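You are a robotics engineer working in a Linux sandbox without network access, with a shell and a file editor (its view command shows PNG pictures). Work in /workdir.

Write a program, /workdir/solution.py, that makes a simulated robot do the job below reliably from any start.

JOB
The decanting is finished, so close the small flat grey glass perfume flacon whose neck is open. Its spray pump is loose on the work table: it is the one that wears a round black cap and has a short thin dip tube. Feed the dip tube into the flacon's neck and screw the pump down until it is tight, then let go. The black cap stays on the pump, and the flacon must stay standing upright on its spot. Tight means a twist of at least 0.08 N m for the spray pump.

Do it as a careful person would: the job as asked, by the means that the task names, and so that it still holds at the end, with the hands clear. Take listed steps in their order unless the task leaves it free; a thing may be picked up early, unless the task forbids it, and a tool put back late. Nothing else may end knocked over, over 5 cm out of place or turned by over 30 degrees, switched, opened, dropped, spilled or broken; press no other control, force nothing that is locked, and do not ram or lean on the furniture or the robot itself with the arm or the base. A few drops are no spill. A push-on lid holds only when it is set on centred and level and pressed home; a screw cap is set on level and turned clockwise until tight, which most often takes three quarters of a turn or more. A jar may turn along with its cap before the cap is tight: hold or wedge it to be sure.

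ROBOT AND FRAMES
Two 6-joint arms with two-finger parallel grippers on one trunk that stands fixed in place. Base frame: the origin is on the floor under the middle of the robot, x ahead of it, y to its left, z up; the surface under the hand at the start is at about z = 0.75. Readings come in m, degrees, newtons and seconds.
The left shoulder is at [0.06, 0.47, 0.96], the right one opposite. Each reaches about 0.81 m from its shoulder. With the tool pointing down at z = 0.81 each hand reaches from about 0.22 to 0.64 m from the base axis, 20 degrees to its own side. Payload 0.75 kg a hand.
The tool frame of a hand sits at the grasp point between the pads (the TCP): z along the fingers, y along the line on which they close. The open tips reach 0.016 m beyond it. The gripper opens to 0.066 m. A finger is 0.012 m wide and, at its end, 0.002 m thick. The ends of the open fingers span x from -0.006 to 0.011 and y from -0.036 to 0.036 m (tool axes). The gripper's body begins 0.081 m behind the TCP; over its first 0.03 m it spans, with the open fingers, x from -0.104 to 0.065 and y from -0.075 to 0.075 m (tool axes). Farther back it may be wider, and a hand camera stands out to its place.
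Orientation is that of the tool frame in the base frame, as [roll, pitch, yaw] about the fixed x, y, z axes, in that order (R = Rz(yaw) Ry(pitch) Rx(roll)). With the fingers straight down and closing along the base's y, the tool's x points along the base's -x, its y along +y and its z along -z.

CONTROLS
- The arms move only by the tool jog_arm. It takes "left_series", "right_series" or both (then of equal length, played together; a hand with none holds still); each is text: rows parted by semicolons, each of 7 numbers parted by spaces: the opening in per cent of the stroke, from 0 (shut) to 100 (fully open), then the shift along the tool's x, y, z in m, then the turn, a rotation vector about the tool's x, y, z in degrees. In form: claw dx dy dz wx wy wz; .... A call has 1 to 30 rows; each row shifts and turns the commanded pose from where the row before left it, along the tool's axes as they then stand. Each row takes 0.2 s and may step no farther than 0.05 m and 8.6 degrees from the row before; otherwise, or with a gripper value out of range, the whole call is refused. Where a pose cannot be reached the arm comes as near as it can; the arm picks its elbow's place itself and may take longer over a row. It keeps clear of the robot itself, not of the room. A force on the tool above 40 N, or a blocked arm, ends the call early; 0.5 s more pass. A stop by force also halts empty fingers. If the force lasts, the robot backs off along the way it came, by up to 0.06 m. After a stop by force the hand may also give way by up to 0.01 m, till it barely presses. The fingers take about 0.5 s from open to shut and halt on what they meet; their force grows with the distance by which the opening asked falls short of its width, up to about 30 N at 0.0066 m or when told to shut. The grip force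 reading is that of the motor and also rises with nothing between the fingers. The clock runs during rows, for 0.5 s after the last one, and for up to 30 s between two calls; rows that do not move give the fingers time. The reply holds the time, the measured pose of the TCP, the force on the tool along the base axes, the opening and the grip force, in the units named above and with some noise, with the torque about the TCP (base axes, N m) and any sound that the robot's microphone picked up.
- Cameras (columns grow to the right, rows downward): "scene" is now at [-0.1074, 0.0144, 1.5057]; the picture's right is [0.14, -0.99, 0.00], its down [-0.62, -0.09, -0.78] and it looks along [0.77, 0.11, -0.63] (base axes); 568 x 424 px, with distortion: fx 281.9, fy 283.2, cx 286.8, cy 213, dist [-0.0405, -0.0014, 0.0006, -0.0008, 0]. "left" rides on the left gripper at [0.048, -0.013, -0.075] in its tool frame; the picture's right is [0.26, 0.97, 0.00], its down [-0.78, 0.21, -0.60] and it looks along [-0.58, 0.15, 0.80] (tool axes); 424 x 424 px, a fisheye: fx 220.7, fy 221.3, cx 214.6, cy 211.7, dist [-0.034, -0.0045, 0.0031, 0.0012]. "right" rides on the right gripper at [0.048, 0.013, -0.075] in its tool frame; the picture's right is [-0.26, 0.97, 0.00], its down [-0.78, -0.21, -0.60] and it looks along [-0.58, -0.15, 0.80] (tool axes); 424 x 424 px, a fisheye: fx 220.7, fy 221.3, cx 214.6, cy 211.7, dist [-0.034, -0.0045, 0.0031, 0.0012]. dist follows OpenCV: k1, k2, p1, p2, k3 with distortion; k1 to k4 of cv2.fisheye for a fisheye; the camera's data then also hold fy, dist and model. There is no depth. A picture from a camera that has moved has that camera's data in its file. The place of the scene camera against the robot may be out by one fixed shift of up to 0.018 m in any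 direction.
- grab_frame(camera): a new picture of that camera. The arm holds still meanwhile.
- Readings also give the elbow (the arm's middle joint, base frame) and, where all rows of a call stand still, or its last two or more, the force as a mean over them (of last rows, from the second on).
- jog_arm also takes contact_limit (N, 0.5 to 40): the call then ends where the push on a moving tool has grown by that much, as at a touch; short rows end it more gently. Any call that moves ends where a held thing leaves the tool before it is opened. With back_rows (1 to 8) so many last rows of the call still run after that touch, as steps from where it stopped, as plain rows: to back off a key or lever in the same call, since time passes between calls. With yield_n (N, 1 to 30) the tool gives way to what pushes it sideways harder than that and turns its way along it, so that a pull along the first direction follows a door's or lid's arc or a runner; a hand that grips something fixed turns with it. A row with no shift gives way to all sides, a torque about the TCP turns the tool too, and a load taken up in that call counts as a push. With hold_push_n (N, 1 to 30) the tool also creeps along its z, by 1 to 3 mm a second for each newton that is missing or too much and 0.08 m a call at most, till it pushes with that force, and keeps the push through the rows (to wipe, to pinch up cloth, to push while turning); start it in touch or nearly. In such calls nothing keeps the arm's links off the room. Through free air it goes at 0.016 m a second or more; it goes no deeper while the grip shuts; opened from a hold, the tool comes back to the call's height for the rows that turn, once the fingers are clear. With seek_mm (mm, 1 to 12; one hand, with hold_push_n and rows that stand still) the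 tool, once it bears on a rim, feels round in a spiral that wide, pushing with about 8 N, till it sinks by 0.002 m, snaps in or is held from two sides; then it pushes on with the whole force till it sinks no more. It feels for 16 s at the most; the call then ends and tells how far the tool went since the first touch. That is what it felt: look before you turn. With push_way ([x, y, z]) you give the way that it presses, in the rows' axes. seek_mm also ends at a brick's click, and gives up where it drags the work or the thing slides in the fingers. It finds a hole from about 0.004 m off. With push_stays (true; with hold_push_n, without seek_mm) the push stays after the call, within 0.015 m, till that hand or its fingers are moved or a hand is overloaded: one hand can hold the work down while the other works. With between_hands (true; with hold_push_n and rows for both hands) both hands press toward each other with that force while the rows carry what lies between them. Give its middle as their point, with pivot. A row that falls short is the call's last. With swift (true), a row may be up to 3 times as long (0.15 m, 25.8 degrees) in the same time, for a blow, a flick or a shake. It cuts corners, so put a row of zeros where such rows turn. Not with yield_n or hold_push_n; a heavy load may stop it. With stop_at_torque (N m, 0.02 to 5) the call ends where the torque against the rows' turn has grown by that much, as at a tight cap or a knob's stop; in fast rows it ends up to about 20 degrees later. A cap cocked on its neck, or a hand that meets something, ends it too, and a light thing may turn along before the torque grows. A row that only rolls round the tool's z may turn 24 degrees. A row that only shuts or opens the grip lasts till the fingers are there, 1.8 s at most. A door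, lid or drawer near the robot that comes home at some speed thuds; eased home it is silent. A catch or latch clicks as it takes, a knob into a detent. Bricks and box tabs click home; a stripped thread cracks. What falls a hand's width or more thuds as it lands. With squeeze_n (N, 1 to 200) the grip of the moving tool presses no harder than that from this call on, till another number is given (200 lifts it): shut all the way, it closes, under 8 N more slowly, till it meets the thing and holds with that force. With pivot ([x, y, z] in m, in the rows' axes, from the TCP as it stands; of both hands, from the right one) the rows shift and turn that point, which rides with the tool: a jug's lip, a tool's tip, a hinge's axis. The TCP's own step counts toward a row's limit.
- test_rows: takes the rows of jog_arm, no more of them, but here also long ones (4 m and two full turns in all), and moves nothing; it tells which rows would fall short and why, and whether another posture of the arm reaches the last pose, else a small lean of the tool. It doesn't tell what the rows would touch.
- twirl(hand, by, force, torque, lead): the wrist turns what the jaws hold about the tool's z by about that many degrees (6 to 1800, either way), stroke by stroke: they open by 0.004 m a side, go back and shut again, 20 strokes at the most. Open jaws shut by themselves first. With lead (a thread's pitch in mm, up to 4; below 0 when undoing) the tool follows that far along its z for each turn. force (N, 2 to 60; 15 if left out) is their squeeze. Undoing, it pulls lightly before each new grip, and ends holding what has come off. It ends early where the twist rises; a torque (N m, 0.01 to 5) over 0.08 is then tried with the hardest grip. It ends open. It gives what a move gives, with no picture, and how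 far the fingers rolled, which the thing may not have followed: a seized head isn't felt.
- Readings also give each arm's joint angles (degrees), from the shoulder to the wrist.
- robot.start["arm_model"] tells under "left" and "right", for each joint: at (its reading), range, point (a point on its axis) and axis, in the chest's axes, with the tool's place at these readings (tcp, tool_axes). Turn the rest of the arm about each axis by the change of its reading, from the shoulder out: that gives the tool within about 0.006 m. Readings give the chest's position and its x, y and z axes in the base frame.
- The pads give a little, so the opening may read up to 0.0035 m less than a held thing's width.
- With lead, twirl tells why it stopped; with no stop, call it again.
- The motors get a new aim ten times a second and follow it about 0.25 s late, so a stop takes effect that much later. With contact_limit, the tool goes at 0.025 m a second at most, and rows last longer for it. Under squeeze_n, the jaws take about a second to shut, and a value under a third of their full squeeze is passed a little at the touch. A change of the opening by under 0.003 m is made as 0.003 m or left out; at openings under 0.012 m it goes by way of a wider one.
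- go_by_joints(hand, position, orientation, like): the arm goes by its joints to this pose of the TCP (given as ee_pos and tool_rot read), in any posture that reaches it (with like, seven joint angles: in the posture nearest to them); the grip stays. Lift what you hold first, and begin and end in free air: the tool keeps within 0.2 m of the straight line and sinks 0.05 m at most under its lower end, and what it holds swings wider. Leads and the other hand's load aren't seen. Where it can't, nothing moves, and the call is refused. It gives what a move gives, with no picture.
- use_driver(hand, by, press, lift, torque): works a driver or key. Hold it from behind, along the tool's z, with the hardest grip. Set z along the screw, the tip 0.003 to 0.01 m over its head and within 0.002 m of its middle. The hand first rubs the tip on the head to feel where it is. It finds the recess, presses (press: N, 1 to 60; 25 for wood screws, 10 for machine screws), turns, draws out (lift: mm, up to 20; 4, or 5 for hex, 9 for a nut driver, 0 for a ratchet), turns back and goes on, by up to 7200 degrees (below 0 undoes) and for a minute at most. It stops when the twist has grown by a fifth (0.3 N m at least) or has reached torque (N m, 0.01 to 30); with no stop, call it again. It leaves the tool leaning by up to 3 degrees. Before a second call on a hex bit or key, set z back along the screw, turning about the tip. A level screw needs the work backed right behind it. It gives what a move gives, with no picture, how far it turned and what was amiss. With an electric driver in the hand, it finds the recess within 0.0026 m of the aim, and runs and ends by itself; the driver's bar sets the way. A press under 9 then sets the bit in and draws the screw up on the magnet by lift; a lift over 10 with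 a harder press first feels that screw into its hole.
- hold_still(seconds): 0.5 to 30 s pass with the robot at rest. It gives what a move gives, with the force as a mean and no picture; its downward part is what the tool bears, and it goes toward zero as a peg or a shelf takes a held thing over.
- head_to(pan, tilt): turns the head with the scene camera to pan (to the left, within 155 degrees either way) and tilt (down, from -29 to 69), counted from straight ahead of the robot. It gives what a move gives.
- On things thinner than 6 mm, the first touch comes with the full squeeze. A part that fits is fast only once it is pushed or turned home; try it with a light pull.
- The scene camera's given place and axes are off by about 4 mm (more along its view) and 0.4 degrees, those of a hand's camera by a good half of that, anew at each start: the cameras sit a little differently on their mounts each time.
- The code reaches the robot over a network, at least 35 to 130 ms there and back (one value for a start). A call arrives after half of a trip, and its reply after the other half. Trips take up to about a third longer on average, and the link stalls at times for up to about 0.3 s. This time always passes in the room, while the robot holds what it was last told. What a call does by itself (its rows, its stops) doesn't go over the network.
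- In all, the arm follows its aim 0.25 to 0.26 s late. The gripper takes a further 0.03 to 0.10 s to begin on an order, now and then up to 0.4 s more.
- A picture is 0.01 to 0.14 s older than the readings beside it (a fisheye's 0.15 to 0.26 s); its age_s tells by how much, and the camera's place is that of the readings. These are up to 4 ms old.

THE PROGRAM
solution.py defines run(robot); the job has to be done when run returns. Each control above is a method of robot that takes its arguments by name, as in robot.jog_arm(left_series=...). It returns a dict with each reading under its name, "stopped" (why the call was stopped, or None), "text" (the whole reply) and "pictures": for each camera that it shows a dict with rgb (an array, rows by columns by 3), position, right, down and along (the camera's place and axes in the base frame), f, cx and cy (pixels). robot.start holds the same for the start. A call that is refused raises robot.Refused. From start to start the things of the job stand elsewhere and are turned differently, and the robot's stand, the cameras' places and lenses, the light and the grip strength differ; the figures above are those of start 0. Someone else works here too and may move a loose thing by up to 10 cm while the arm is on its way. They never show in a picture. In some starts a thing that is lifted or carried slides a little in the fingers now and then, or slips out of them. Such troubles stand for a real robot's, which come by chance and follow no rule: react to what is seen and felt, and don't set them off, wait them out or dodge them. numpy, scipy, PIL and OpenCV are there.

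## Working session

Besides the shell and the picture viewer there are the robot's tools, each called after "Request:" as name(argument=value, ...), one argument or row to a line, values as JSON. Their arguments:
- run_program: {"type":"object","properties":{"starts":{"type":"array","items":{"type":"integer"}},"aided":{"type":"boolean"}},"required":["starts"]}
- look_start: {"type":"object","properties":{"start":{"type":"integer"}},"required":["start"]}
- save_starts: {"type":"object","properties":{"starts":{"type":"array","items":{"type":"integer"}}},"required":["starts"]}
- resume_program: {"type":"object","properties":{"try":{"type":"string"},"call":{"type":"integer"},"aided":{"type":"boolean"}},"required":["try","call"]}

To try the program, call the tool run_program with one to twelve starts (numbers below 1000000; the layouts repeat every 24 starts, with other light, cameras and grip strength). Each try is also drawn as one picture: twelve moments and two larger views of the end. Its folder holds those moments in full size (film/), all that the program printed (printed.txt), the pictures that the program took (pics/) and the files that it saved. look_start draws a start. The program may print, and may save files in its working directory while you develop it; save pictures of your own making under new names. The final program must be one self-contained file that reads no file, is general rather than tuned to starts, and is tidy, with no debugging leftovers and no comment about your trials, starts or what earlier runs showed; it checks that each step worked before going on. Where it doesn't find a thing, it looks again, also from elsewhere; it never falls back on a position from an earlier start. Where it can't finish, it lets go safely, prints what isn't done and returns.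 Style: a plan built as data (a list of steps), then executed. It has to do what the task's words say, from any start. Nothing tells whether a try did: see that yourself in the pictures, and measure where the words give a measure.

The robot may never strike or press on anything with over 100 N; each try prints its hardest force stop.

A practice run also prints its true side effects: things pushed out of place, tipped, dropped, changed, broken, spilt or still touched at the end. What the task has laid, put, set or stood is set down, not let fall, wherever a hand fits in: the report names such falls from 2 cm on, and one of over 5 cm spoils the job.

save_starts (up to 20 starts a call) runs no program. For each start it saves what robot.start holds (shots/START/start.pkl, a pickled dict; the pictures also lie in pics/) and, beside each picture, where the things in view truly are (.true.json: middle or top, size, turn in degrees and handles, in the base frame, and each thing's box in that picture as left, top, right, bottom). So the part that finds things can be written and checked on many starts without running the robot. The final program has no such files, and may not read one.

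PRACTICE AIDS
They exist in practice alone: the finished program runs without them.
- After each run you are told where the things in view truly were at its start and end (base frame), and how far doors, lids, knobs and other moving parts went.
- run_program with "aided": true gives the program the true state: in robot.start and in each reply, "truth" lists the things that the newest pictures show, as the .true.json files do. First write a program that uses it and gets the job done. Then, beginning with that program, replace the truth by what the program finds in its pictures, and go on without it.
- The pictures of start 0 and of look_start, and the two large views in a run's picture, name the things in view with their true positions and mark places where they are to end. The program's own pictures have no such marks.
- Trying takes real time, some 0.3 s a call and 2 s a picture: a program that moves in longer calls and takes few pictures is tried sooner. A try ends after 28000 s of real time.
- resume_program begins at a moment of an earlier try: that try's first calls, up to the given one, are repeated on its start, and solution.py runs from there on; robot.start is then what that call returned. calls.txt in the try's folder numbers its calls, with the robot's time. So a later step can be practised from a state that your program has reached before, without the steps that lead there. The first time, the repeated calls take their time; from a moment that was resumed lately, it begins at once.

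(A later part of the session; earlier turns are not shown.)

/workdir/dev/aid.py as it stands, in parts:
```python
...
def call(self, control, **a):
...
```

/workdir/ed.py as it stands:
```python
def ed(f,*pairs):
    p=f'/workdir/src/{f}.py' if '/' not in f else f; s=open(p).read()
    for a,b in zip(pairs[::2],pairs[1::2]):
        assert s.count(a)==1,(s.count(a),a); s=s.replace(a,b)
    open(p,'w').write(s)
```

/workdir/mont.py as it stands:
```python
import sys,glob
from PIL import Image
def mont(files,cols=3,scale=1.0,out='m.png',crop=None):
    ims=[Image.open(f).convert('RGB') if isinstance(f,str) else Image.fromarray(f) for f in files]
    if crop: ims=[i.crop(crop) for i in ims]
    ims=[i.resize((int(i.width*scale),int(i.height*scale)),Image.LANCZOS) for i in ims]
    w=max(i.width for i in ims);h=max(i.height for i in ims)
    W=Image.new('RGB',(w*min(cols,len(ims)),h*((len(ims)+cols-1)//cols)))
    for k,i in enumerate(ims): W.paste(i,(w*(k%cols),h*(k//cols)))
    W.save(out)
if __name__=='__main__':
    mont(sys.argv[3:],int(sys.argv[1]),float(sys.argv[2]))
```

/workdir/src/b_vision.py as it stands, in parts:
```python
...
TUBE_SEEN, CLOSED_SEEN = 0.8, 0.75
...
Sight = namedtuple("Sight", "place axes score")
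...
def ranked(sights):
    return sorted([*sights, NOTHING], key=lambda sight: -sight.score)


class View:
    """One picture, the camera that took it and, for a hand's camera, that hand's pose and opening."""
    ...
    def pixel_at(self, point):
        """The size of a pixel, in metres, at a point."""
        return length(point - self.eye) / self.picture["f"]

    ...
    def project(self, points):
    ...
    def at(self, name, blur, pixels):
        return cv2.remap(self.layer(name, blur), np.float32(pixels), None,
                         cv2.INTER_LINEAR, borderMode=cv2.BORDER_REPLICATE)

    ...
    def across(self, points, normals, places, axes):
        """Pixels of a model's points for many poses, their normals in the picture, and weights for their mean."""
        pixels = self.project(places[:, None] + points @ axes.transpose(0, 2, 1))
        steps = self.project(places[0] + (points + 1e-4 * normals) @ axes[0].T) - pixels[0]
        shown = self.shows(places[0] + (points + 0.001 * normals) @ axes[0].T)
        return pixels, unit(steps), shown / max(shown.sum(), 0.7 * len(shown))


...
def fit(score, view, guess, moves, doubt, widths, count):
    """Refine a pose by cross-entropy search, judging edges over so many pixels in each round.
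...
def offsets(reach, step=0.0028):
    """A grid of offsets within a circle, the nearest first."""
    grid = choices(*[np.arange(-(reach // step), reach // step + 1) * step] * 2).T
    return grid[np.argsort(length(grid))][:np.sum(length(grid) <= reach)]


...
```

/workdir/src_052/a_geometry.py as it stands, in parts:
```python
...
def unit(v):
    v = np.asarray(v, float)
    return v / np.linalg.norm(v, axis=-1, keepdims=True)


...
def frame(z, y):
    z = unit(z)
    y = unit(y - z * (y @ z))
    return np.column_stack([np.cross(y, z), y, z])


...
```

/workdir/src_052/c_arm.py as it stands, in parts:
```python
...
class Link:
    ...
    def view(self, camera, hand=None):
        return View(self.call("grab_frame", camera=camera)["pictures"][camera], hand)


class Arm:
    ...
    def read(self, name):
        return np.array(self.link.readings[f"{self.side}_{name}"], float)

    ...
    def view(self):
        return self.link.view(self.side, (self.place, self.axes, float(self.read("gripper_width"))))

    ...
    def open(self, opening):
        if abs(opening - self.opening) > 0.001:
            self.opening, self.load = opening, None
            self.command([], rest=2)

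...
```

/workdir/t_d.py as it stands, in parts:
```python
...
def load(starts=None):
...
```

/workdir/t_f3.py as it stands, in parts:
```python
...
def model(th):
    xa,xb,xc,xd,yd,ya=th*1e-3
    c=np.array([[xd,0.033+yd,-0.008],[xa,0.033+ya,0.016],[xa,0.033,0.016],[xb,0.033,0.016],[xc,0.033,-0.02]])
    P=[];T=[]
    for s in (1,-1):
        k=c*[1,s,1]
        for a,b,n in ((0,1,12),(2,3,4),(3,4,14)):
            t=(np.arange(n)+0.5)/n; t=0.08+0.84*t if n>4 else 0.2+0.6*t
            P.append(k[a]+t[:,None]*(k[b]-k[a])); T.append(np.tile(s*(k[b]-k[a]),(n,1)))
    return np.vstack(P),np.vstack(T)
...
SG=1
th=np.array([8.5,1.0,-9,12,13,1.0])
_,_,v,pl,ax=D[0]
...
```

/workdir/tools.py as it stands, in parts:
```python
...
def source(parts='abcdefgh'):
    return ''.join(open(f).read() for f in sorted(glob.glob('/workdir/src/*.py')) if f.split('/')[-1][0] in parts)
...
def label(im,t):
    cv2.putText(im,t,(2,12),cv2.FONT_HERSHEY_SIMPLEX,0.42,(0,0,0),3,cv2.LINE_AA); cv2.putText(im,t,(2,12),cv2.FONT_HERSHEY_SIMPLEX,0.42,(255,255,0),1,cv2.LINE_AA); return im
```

View /workdir/m.png

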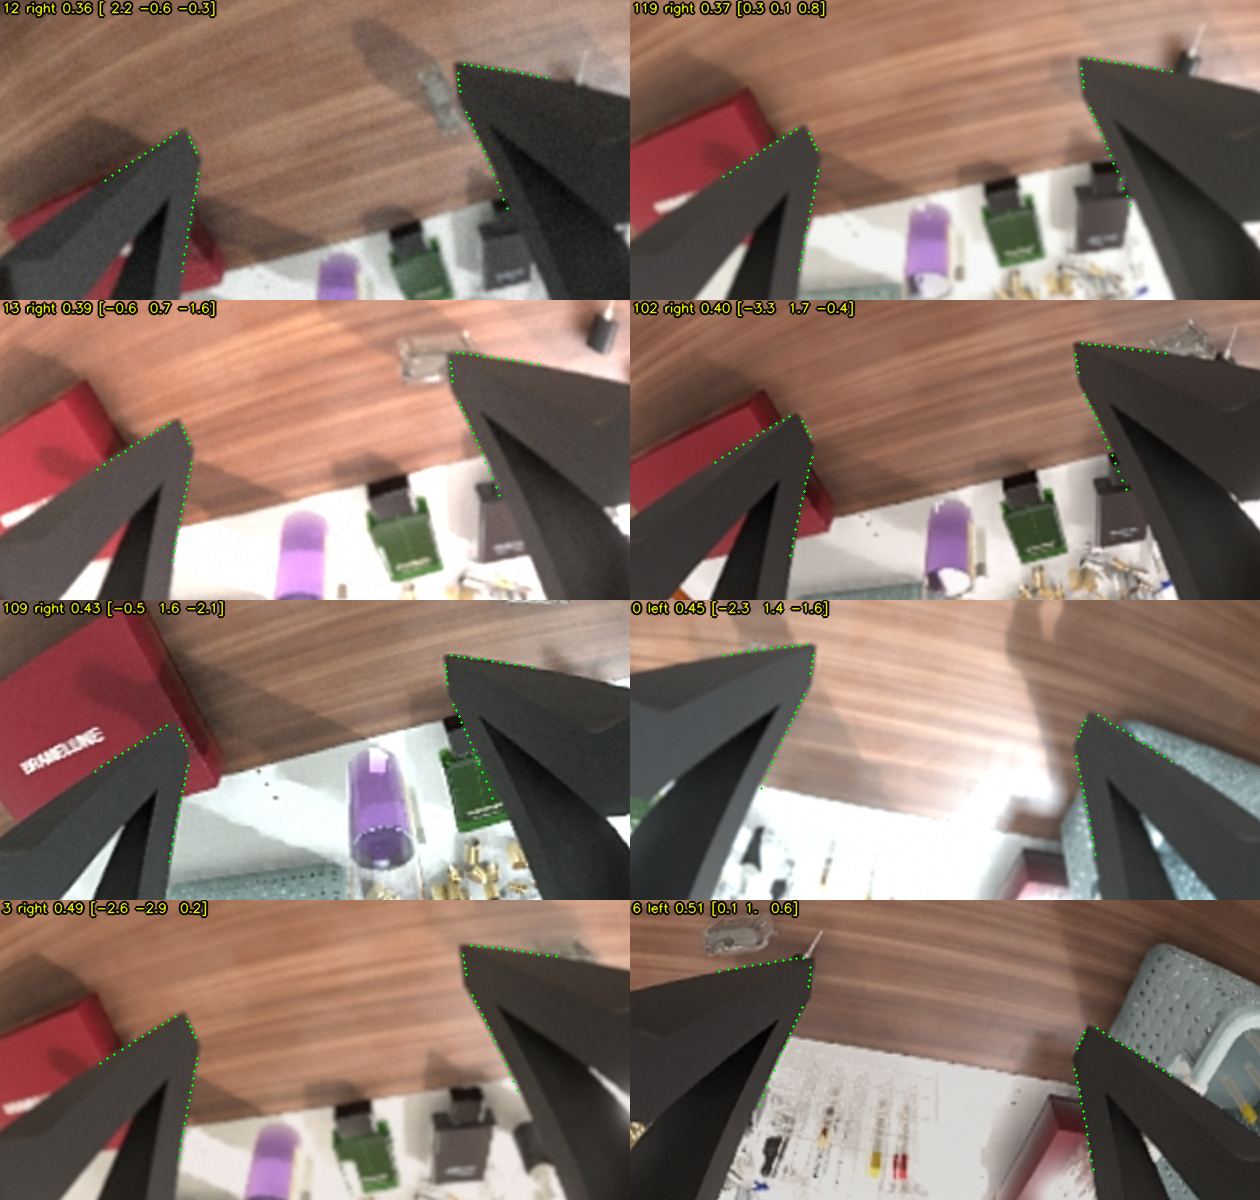

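```bash
cd /workdir; export OMP_NUM_THREADS=1; sed -i 's/xa,xb,xc,xd,yd,ya=th\*1e-3/xa,xb,xc,yd=th*1e-3; ya=0; xd=0.013/; s/th=np.array(\[8.5,1.0,-9,12,13,1.0\])/th=np.array([9.3,-1.0,-8,14.])/' t_f3.py; python t_f3.py
```

```text
SG -1
0 [ 9.3 -1.  -8.  14. ] mean [ 0.01  0.38 -0.13] sd [2.09 1.43 2.41] score 0.513 0.36 0.03s
1 [ 9.27 -1.02 -7.99 14.18] mean [ 0.01  0.39 -0.09] sd [2.09 1.43 2.4 ] score 0.512 0.36 0.01s
2 [ 9.28 -1.03 -7.99 14.18] mean [ 0.01  0.39 -0.08] sd [2.09 1.42 2.39] score 0.512 0.36 0.01s
3 [ 9.29 -1.02 -7.97 14.17] mean [ 0.02  0.39 -0.1 ] sd [2.09 1.43 2.4 ] score 0.512 0.36 0.01s
4 [ 9.27 -1.04 -7.96 14.17] mean [ 0.01  0.39 -0.1 ] sd [2.09 1.43 2.4 ] score 0.512 0.36 0.01s
in camera axes sd [1.37 1.67 2.75] max [ 5.5  4.  10.1]
```

```bash
cd /workdir; export OMP_NUM_THREADS=1; cat > e1.py <<'E'
from ed import ed
ed('b_vision',
'''
# How glass looks across''','''# The corners of a wide open finger's outline, in the tool's frame.
FINGER_OUTLINE = np.array([[0.013, 0.0472, -0.008], [0.0093, 0.033, 0.016], [-0.001, 0.033, 0.016], [-0.008, 0.033, -0.02]])

# How glass looks across''',
'''    """One picture, the camera that took it and, for a hand's camera, that hand's pose and opening."""

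    def __init__(self, picture, hand=None):
        self.picture, self.hand = picture, hand
        self.eye = np.array(picture["position"], float)
''','''    """One picture, the camera that took it and, for a hand's camera, that hand's pose and opening."""

    def __init__(self, picture, hand=None, correction=0.0):
        self.picture, self.hand = picture, hand
        self.eye = np.array(picture["position"], float) + correction
''',
'''def tube_ridge(''','''def finger_score(view, places, axes, width):
    """How much darker the picture is on the wide open fingers than beside them."""
    side = np.array([1, -1])[:, None, None]
    corners = FINGER_OUTLINE * side ** np.array([0, 1, 0])
    edge, along = np.divmod(np.r_[np.linspace(0.12, 0.9, 12), np.linspace(1.27, 1.73, 4), np.linspace(2.1, 2.9, 14)], 1)
    runs = np.diff(corners, axis=1)[:, edge.astype(int)]
    points = corners[:, edge.astype(int)] + along[:, None] * runs
    normals = unit(np.cross(points - (view.eye - places[0]) @ axes[0], side * runs))
    pixels, normals, _ = view.across(np.vstack(points), np.vstack(normals), places, axes)
    outer, inner = (view.at("red", 0.6 * width, pixels + normals * step) for step in (width, -width))
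    return np.tanh((outer - inner) / 0.8).mean(1)


def tube_ridge(''',
'''def table_map(''','''def mounting_error(view):
    """How far a hand's camera sits from its stated place, in the tool's frame, by where it sees the open fingers."""
    place, axes, opening = view.hand
    seen = fit(finger_score, view, Sight(place, axes, 0), np.diag([0.004] * 3 + [0] * 3), 3,
               [7, 6, 5, 4, 3, 3, 2, 2, 1.5, 1.5, 1, 1], 300)
    return (place - seen.place) @ axes * (seen.score > FINGERS_SEEN and opening > 0.065)


def table_map(''',
'''TUBE_SEEN, CLOSED_SEEN = 0.8, 0.75''','''TUBE_SEEN, CLOSED_SEEN, FINGERS_SEEN = 0.8, 0.75, 0.22''')
ed('c_arm',
'''    def view(self, camera, hand=None):
        return View(self.call("grab_frame", camera=camera)["pictures"][camera], hand)
''','''    def picture(self, camera):
        return self.call("grab_frame", camera=camera)["pictures"][camera]
''',
'''        self.tilt = np.eye(3) ''','''        self.mounting = mounting_error(View(link.robot.start["pictures"][side], self.hand))
        self.tilt = np.eye(3) ''',
'''    @property
    def joints(self):
        """The joint readings''','''    @property
    def hand(self):
        return self.place, self.axes, float(self.read("gripper_width"))

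    @property
    def joints(self):
        """The joint readings''',
'''        return self.link.view(self.side, (self.place, self.axes, float(self.read("gripper_width"))))
''','''        picture = self.link.picture(self.side)
        return View(picture, self.hand, self.axes @ self.mounting)
''')
ed('e_job','''[self.link.view("scene")]''','''[View(self.link.picture("scene"))]''')
E
python e1.py; cat > t_m.py <<'E'
from tools import *
import sys
exec(source('ab'))
for d in sorted(glob.glob('runs/054_*')+glob.glob('runs/052_*')):
    L,P=pickle.load(open(d+'/log.pkl','rb')); out=d[5:]
    for side in ('left','right'):
        ps=[p for p in P.values() if p.get('cam')==side and p['hand'][2]>0.0655][:8]
        E=np.array([mounting_error(View(p,p['hand'])) for p in ps])*1e3
        if len(E): m=np.median(E,0); out+='  %s n%d %-20s maxdev %s'%(side[0],len(E),m.round(1),np.abs(E-m).max(0).round(1))
    print(out)
E
python t_m.py
```

```text
052_start36  l n3 [ 4.3  0.8 -2.7]     maxdev [0.1 0.  0.3]  r n8 [-3.2 -2.3  9.5]     maxdev [3.6 4.2 9. ]
052_start37  l n2 [-0.7  1.5 -0.3]     maxdev [0.2 0.  0. ]  r n8 [-0.5 -1.5  1.6]     maxdev [2.9 3.7 8.1]
052_start38  l n2 [-1.  -1.2  3. ]     maxdev [0.2 0.1 0.3]  r n8 [-2.  -2.7  1.2]     maxdev [0.4 1.1 0.2]
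052_start39  l n1 [-2.7  0.7  0.2]     maxdev [0. 0. 0.]  r n8 [ 0.5 -1.7  0.7]     maxdev [0.3 0.9 0.4]
052_start40  l n3 [0.7 1.1 3.6]        maxdev [0.5 0.  0.8]  r n8 [-5.9 -0.2  9.1]     maxdev [11.  13.2 28.5]
052_start41  l n8 [ 1.   2.2 -0.3]     maxdev [0.6 0.3 0.4]  r n1 [ 0.6 -1.1 -2.7]     maxdev [0. 0. 0.]
052_start42  l n8 [ 3.4  0.7 -0.6]     maxdev [0.3 0.3 0.4]  r n8 [-1.3 -0.9  1.8]     maxdev [0.5 0.3 0.7]
052_start43  l n3 [ 2.   0.6 -1.7]     maxdev [0.1 0.  0.2]  r n8 [-0.7 -3.3  5.6]     maxdev [ 2.4  3.1 11.4]
052_start44  l n8 [-0.8 -1.3  0.7]     maxdev [0.2 0.1 0.4]  r n8 [ 0.5 -1.5 -2.3]     maxdev [0.5 0.7 0.3]
052_start45  l n7 [ 0.6  1.1 -0.8]     maxdev [0.5 0.3 0.3]  r n8 [-1.8  3.1  3.4]     maxdev [0.5 0.6 0.5]
052_start46  l n8 [ 4.4  1.9 -1.5]     maxdev [0.5 0.2 0.4]  r n1 [ 4.1 -0.7 -3.5]     maxdev [0. 0. 0.]
052_start47  l n7 [-2.   4.1  6.8]     maxdev [3.  2.3 6.8]  r n8 [-1.9 -1.5  4.3]     maxdev [1.2 0.6 1. ]
054_start29  l n2 [ 2.7  1.3 -2.4]     maxdev [0.  0.  0.1]  r n8 [-0.1  0.4 -0.8]     maxdev [1.  1.2 0.5]
054_start42  l n3 [ 3.3  0.6 -0.4]     maxdev [0.4 0.2 0.9]  r n8 [-1.3 -0.9  1.8]     maxdev [0.2 0.3 0.4]
054_start44  l n8 [-0.6 -1.3  0.8]     maxdev [0.4 0.1 0.3]  r n8 [ 0.5 -2.1 -2.6]     maxdev [0.5 0.3 0.4]
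054_start48  l n1 [-2.3  3.4  5.6]     maxdev [0. 0. 0.]  r n7 [-3.  -2.2  3.3]     maxdev [0.2 0.7 1.1]
054_start49  l n2 [-0.4 -0.3  3.1]     maxdev [0.2 0.  0.3]  r n8 [-1.7  0.3  1.1]     maxdev [1.4 0.4 0.9]
054_start50  l n7 [ 4.3  1.2 -4.8]     maxdev [0.4 0.2 0.3]  r n8 [-0.5 -0.1  2.6]     maxdev [0.3 0.6 0.6]
054_start51  l n8 [ 1.9  0.3 -4.9]     maxdev [0.3 0.2 0.4]  r n1 [ 0.5  0.5 -0.6]     maxdev [0. 0. 0.]
054_start52  l n8 [-1.4  2.1 -0.2]     maxdev [0.3 0.4 0.2]  r n6 [ 1.7 -1.8  2.5]     maxdev [0.2 0.1 0.2]
054_start53  l n1 [ 1.8  3.5 -2.1]     maxdev [0. 0. 0.]  r n8 [ 2.9 -1.5  3.9]     maxdev [2.8 2.6 7. ]
054_start54  l n8 [ 1.1  1.3 -0.3]     maxdev [0.5 0.4 0.5]  r n6 [ 1.9 -0.8  0.8]     maxdev [0.2 0.4 0.5]
054_start55  l n8 [-0.6  1.8  1.6]     maxdev [0.4 0.3 0.8]  r n8 [ 1.6 -0.7  5. ]     maxdev [ 5.   2.1 15.4]
054_start71  l n8 [-2.7 -1.2  2.9]     maxdev [2.3 3.1 9.4]  r n6 [-2.8  1.2  3.3]     maxdev [0.2 0.2 0.2]
```

```bash
cd /workdir; export OMP_NUM_THREADS=1; cat > e1.py <<'E'
from ed import ed
ed('b_vision',
'''    seen = fit(finger_score, view, Sight(place, axes, 0), np.diag([0.004] * 3 + [0] * 3), 3,
               [7, 6, 5, 4, 3, 3, 2, 2, 1.5, 1.5, 1, 1], 300)
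''','''    across = offsets(0.008, 0.001) @ view.axes.T[:2]
    starts = [scan(finger_score, view, place + across + depth * view.axes[:, 2], axes, 0.001)
              for depth in np.arange(-0.016, 0.0161, 0.002)]
    seen = ranked(fit(finger_score, view, start, np.diag([0.001] * 3 + [0] * 3), 4, [2] * 3 + [1.5] * 3 + [1] * 3, 200)
                  for start in ranked(starts)[:4])[0]
''',
'''def scan(score, view, places, axes):
    """The best of these places for a thing that is turned this way, judged roughly."""
    width = max(1.0, round(0.005 / view.pixel_at(places[0])) / 2)
''','''def scan(score, view, places, axes, tolerance=0.0025):
    """The best of these places for a thing that is turned this way, judged roughly."""
    width = max(1.0, round(2 * tolerance / view.pixel_at(places[0])) / 2)
''')
E
python e1.py; cat > t_m2.py <<'E'
from tools import *
import sys,time
exec(source('ab'))
FINGERS_SEEN=-1
_f=fit; last=[]
def fit(*a,**k):
    r=_f(*a,**k); last.append(r.score); return r
th,E0,S0=pickle.load(open('fing.pkl','rb')); k=0; dev=[]; sc=[]; t0=time.time()
for i in list(range(24))+list(range(100,120)):
    st=pickle.load(open(f'shots/{i}/start.pkl','rb'))
    for side in ('left','right'):
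        place=np.array(st[side+'_ee_pos']); axes=Rotation.from_euler('xyz',st[side+'_tool_rot'],degrees=True).as_matrix(); last.clear()
        e=mounting_error(View(st['pictures'][side],(place,axes,st[side+'_gripper_width']))); dev.append(np.abs(e-E0[k]).max()*1e3); sc.append(max(last)); k+=1
print('start pictures: dev max',np.sort(dev)[-5:].round(1),'scores',np.sort(sc)[:5].round(2),(time.time()-t0)/88)
for d in ['runs/052_start36','runs/052_start37','runs/052_start40','runs/052_start43','runs/052_start47','runs/054_start53','runs/054_start55','runs/054_start71']:
    L,P=pickle.load(open(d+'/log.pkl','rb')); out=d[5:]
    for side in ('left','right'):
        ps=[p for p in P.values() if p.get('cam')==side and p['hand'][2]>0.0655][:8]; E=[]; S=[]
        for p in ps: last.clear(); E.append(mounting_error(View(p,p['hand']))*1e3); S.append(max(last))
        E=np.array(E)
        if len(E): m=np.median(E,0); out+='\n   %s %-20s dev %s sc %s'%(side[0],m.round(1),np.abs(E-m).max(1).round(1),np.round(S,2))
    print(out)
E
python t_m2.py
```

```text
start pictures: dev max [ 0.3  0.3  0.4  0.4 19.3] scores [0.36 0.38 0.39 0.4  0.43] 0.06015597148375078
052_start36
   l [ 4.3  0.8 -2.6]     dev [0.  0.2 0.2] sc [0.53 0.5  0.49]
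   r [-3.2 -2.4  9.8]     dev [5.6 0.4 0.4 0.3 0.4 0.7 0.1 5.6] sc [0.5  0.49 0.5  0.51 0.51 0.48 0.48 0.6 ]
052_start37
   l [-0.7  1.5 -0.3]     dev [0.2 0.2] sc [0.55 0.54]
   r [-3.2 -4.6  9.3]     dev [7.6 0.4 0.5 0.1 0.1 0.1 0.7 7.7] sc [0.46 0.41 0.43 0.43 0.43 0.43 0.42 0.47]
052_start40
   l [0.7 1.1 3.6]        dev [0.8 0.1 0.5] sc [0.52 0.62 0.43]
   r [-5.9 -0.3  9.2]     dev [6.2 0.2 0.1 0.1 0.  0.  0.5 0. ] sc [0.41 0.51 0.51 0.51 0.5  0.5  0.51 0.51]
052_start43
   l [ 2.   0.6 -1.6]     dev [0.3 0.1 0.1] sc [0.46 0.4  0.46]
   r [-0.9 -3.3  5.5]     dev [6.5 0.2 0.3 3.6 0.3 0.3 0.5 6.5] sc [0.56 0.41 0.41 0.42 0.42 0.42 0.4  0.55]
052_start47
   l [0.6 1.8 0.1]        dev [0.4 0.3 0.6 0.3 0.2 0.7 0.2] sc [0.36 0.47 0.55 0.43 0.58 0.59 0.57]
   r [-1.9 -1.5  4.3]     dev [0.6 0.1 0.1 0.1 1.  0.4 0.8 1.2] sc [0.33 0.41 0.42 0.42 0.41 0.38 0.67 0.65]
054_start53
   l [ 1.8  3.5 -2.1]     dev [0.] sc [0.55]
   r [ 2.9 -1.5  4. ]     dev [5.8 7.  6.  0.2 0.2 0.7 0.5 0.3] sc [0.61 0.44 0.38 0.48 0.48 0.48 0.48 0.49]
054_start55
   l [-0.6  1.8  1.6]     dev [0.9 0.5 0.3 0.2 0.1 0.1 0.1 0.2] sc [0.49 0.43 0.48 0.48 0.48 0.49 0.49 0.49]
   r [-1.4 -0.8 14.9]     dev [13.7 13.1  4.2  4.6  5.1 13.5  4.2  5.5] sc [0.45 0.52 0.49 0.58 0.53 0.66 0.38 0.55]
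054_start71
   l [-2.7 -1.2  2.7]     dev [0.5 0.5 0.4 0.2 0.3 0.6 0.6 0.5] sc [0.37 0.55 0.5  0.58 0.55 0.53 0.6  0.58]
   r [-2.8  1.2  3.1]     dev [0.  0.2 0.1 0.2 0.1 0.3] sc [0.35 0.35 0.35 0.35 0.33 0.31]
```

```bash
cd /workdir; export OMP_NUM_THREADS=1; cat > t_m3.py <<'E'
from tools import *
exec(source('ab'))
FINGERS_SEEN=-1
def show(p,hand,t):
    v=View(p,hand); e=mounting_error(v); v=View(p,hand,hand[1]@e); im=cv2.resize(np.array(p['rgb']),None,fx=2,fy=2,interpolation=cv2.INTER_CUBIC)
    for s in (1,-1):
        c=FINGER_OUTLINE*[1,s,1]
        for a,b in zip(c,c[1:]):
            for q in v.project(hand[0]+np.linspace(a,b,10)@hand[1].T): cv2.circle(im,tuple(int(x) for x in q*2+1),1,(0,255,0),-1)
    return label(np.ascontiguousarray(im[240:540,110:740]),f'{t} {(e*1e3).round(1)}'),e
th,E0,S0=pickle.load(open('fing.pkl','rb')); k=0; ims=[]
for i in list(range(24))+list(range(100,120)):
    st=pickle.load(open(f'shots/{i}/start.pkl','rb'))
    for side in ('left','right'):
        place=np.array(st[side+'_ee_pos']); axes=Rotation.from_euler('xyz',st[side+'_tool_rot'],degrees=True).as_matrix()
        im,e=show(st['pictures'][side],(place,axes,0.066),f'{i} {side}')
        if np.abs(e-E0[k]).max()>0.001: ims.append(im)
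        k+=1
for d,ks in (('052_start36',(0,1)),('054_start55',(0,1,2)),('054_start53',(1,3))):
    L,P=pickle.load(open('runs/'+d+'/log.pkl','rb')); ps=[p for p in P.values() if p.get('cam')=='right' and p['hand'][2]>0.0655]
    for k in ks: ims.append(show(ps[k],ps[k]['hand'],d+' %d'%ps[k]['n'])[0])
mont(ims,2,1)
E
python t_m3.py
```

```text
(no output)
```

View /workdir/m.png

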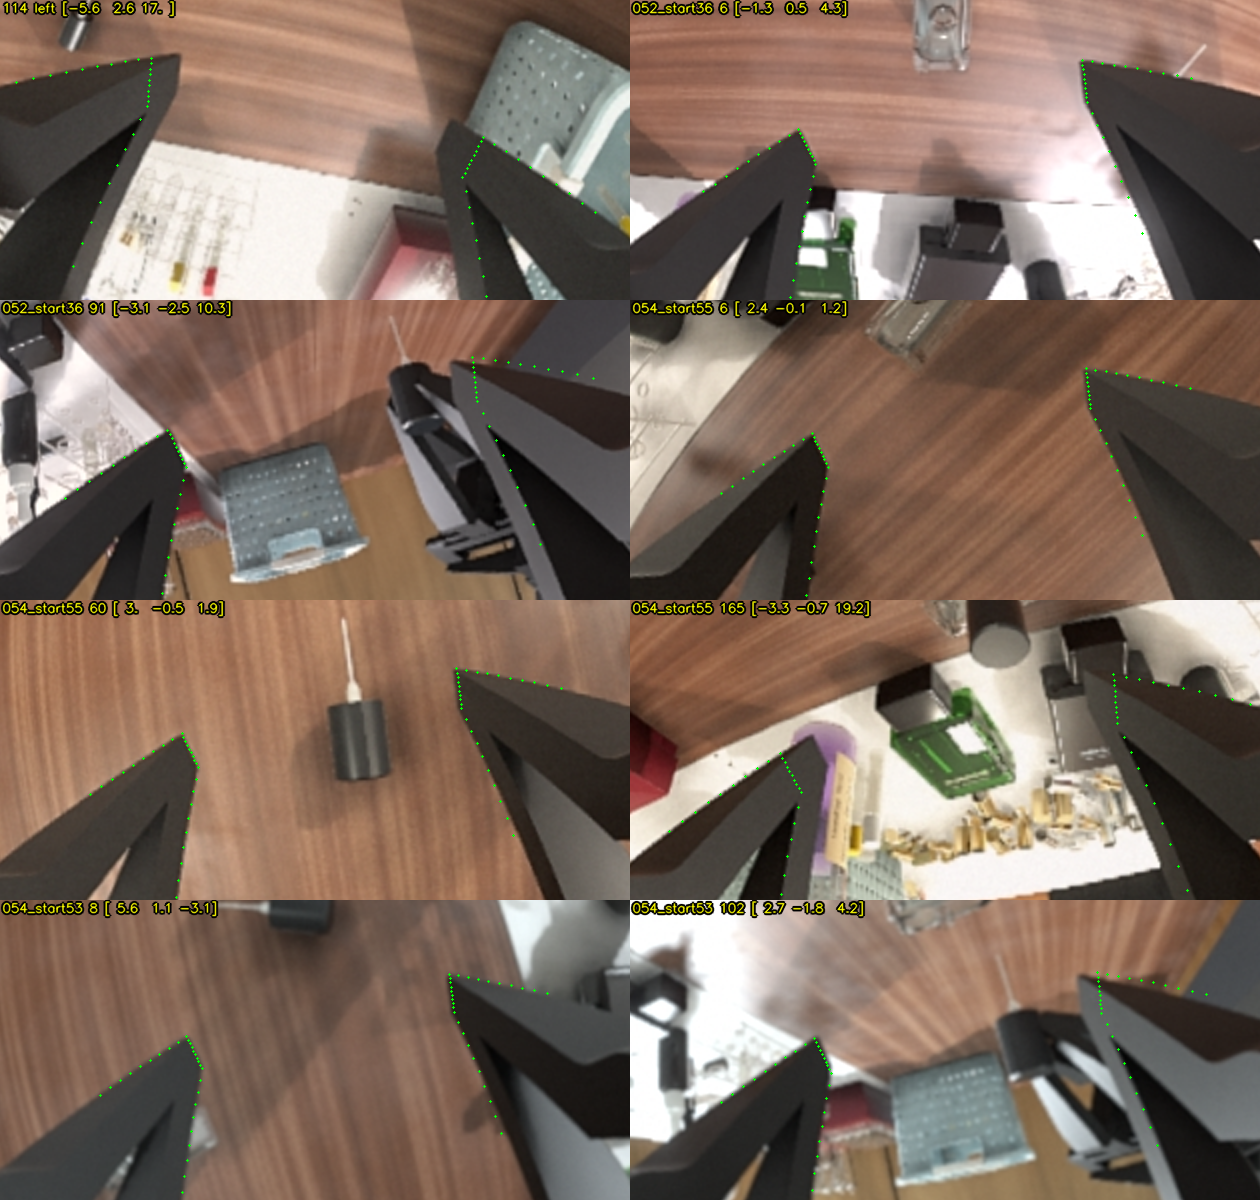

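```bash
cd /workdir; export OMP_NUM_THREADS=1; cat > e1.py <<'E'
from ed import ed
ed('b_vision',
'''np.r_[np.linspace(0.12, 0.9, 12), np.linspace(1.27, 1.73, 4), np.linspace(2.1, 2.9, 14)]''','''np.r_[0.3:0.92:10j, 1.2:1.8:10j, 2.05:2.6:10j]''',
'''np.arange(-0.016, 0.0161, 0.002)''','''np.linspace(-0.012, 0.012, 13)''')
E
python e1.py; python t_m2.py
```

```text
start pictures: dev max [0.8 0.9 0.9 0.9 1. ] scores [0.4  0.42 0.42 0.44 0.45] 0.05599554831331426
052_start36
   l [ 4.5  0.5 -3.4]     dev [0.  0.2 0. ] sc [0.56 0.51 0.54]
   r [-3.1 -2.2  9.3]     dev [5.7 5.1 0.5 0.3 0.4 0.3 0.  5.8] sc [0.57 0.44 0.45 0.45 0.46 0.44 0.45 0.65]
052_start37
   l [-0.6  1.3 -0.6]     dev [0.2 0.2] sc [0.57 0.57]
   r [-1.6 -3.   4.4]     dev [3.6 3.3 3.6 3.8 3.9 3.7 3.3 3.4] sc [0.48 0.45 0.44 0.37 0.37 0.36 0.37 0.52]
052_start40
   l [0.8 0.9 3.1]        dev [0.2 0.  0.5] sc [0.51 0.62 0.46]
   r [-5.8 -0.   8.6]     dev [6.3 0.2 7.3 0.1 0.1 0.  0.4 0. ] sc [0.47 0.48 0.49 0.48 0.47 0.48 0.48 0.48]
052_start43
   l [ 2.3  0.3 -2.4]     dev [0.1 0.  0.1] sc [0.5  0.42 0.5 ]
   r [-0.8 -3.1  4.7]     dev [6.4 0.2 0.3 0.1 0.2 0.2 0.5 6.3] sc [0.6  0.36 0.37 0.37 0.37 0.37 0.36 0.58]
052_start47
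   l [ 0.8  1.4 -0.5]     dev [0.6 0.3 0.  0.3 0.4 0.4 0.2] sc [0.35 0.51 0.55 0.47 0.59 0.59 0.57]
   r [-1.6 -1.2  3.9]     dev [0.2 0.3 0.1 0.1 0.2 0.4 0.8 1.4] sc [0.4  0.47 0.48 0.49 0.46 0.47 0.72 0.72]
054_start53
   l [ 2.   3.3 -2.7]     dev [0.] sc [0.59]
   r [ 3.3 -1.3  3.1]     dev [5.8 6.8 5.7 0.2 0.2 0.7 0.6 0.3] sc [0.64 0.48 0.36 0.43 0.44 0.44 0.44 0.45]
054_start55
   l [-0.4  1.6  1.2]     dev [0.9 0.8 0.3 0.3 0.1 0.1 0.2 0.3] sc [0.52 0.45 0.4  0.4  0.4  0.4  0.41 0.41]
   r [ 2.7 -0.5  3.5]     dev [ 2.7  2.4  3.   4.   7.2  2.4 15.9 16.6] sc [0.52 0.54 0.37 0.37 0.35 0.7  0.35 0.41]
054_start71
   l [-2.6 -1.4  2.4]     dev [0.7 0.3 0.4 0.1 0.3 0.3 0.2 0.1] sc [0.37 0.56 0.57 0.6  0.59 0.57 0.59 0.62]
   r [-2.3  1.8  2.3]     dev [0.  0.2 0.2 0.1 0.1 0.2] sc [0.35 0.36 0.36 0.36 0.36 0.34]
```

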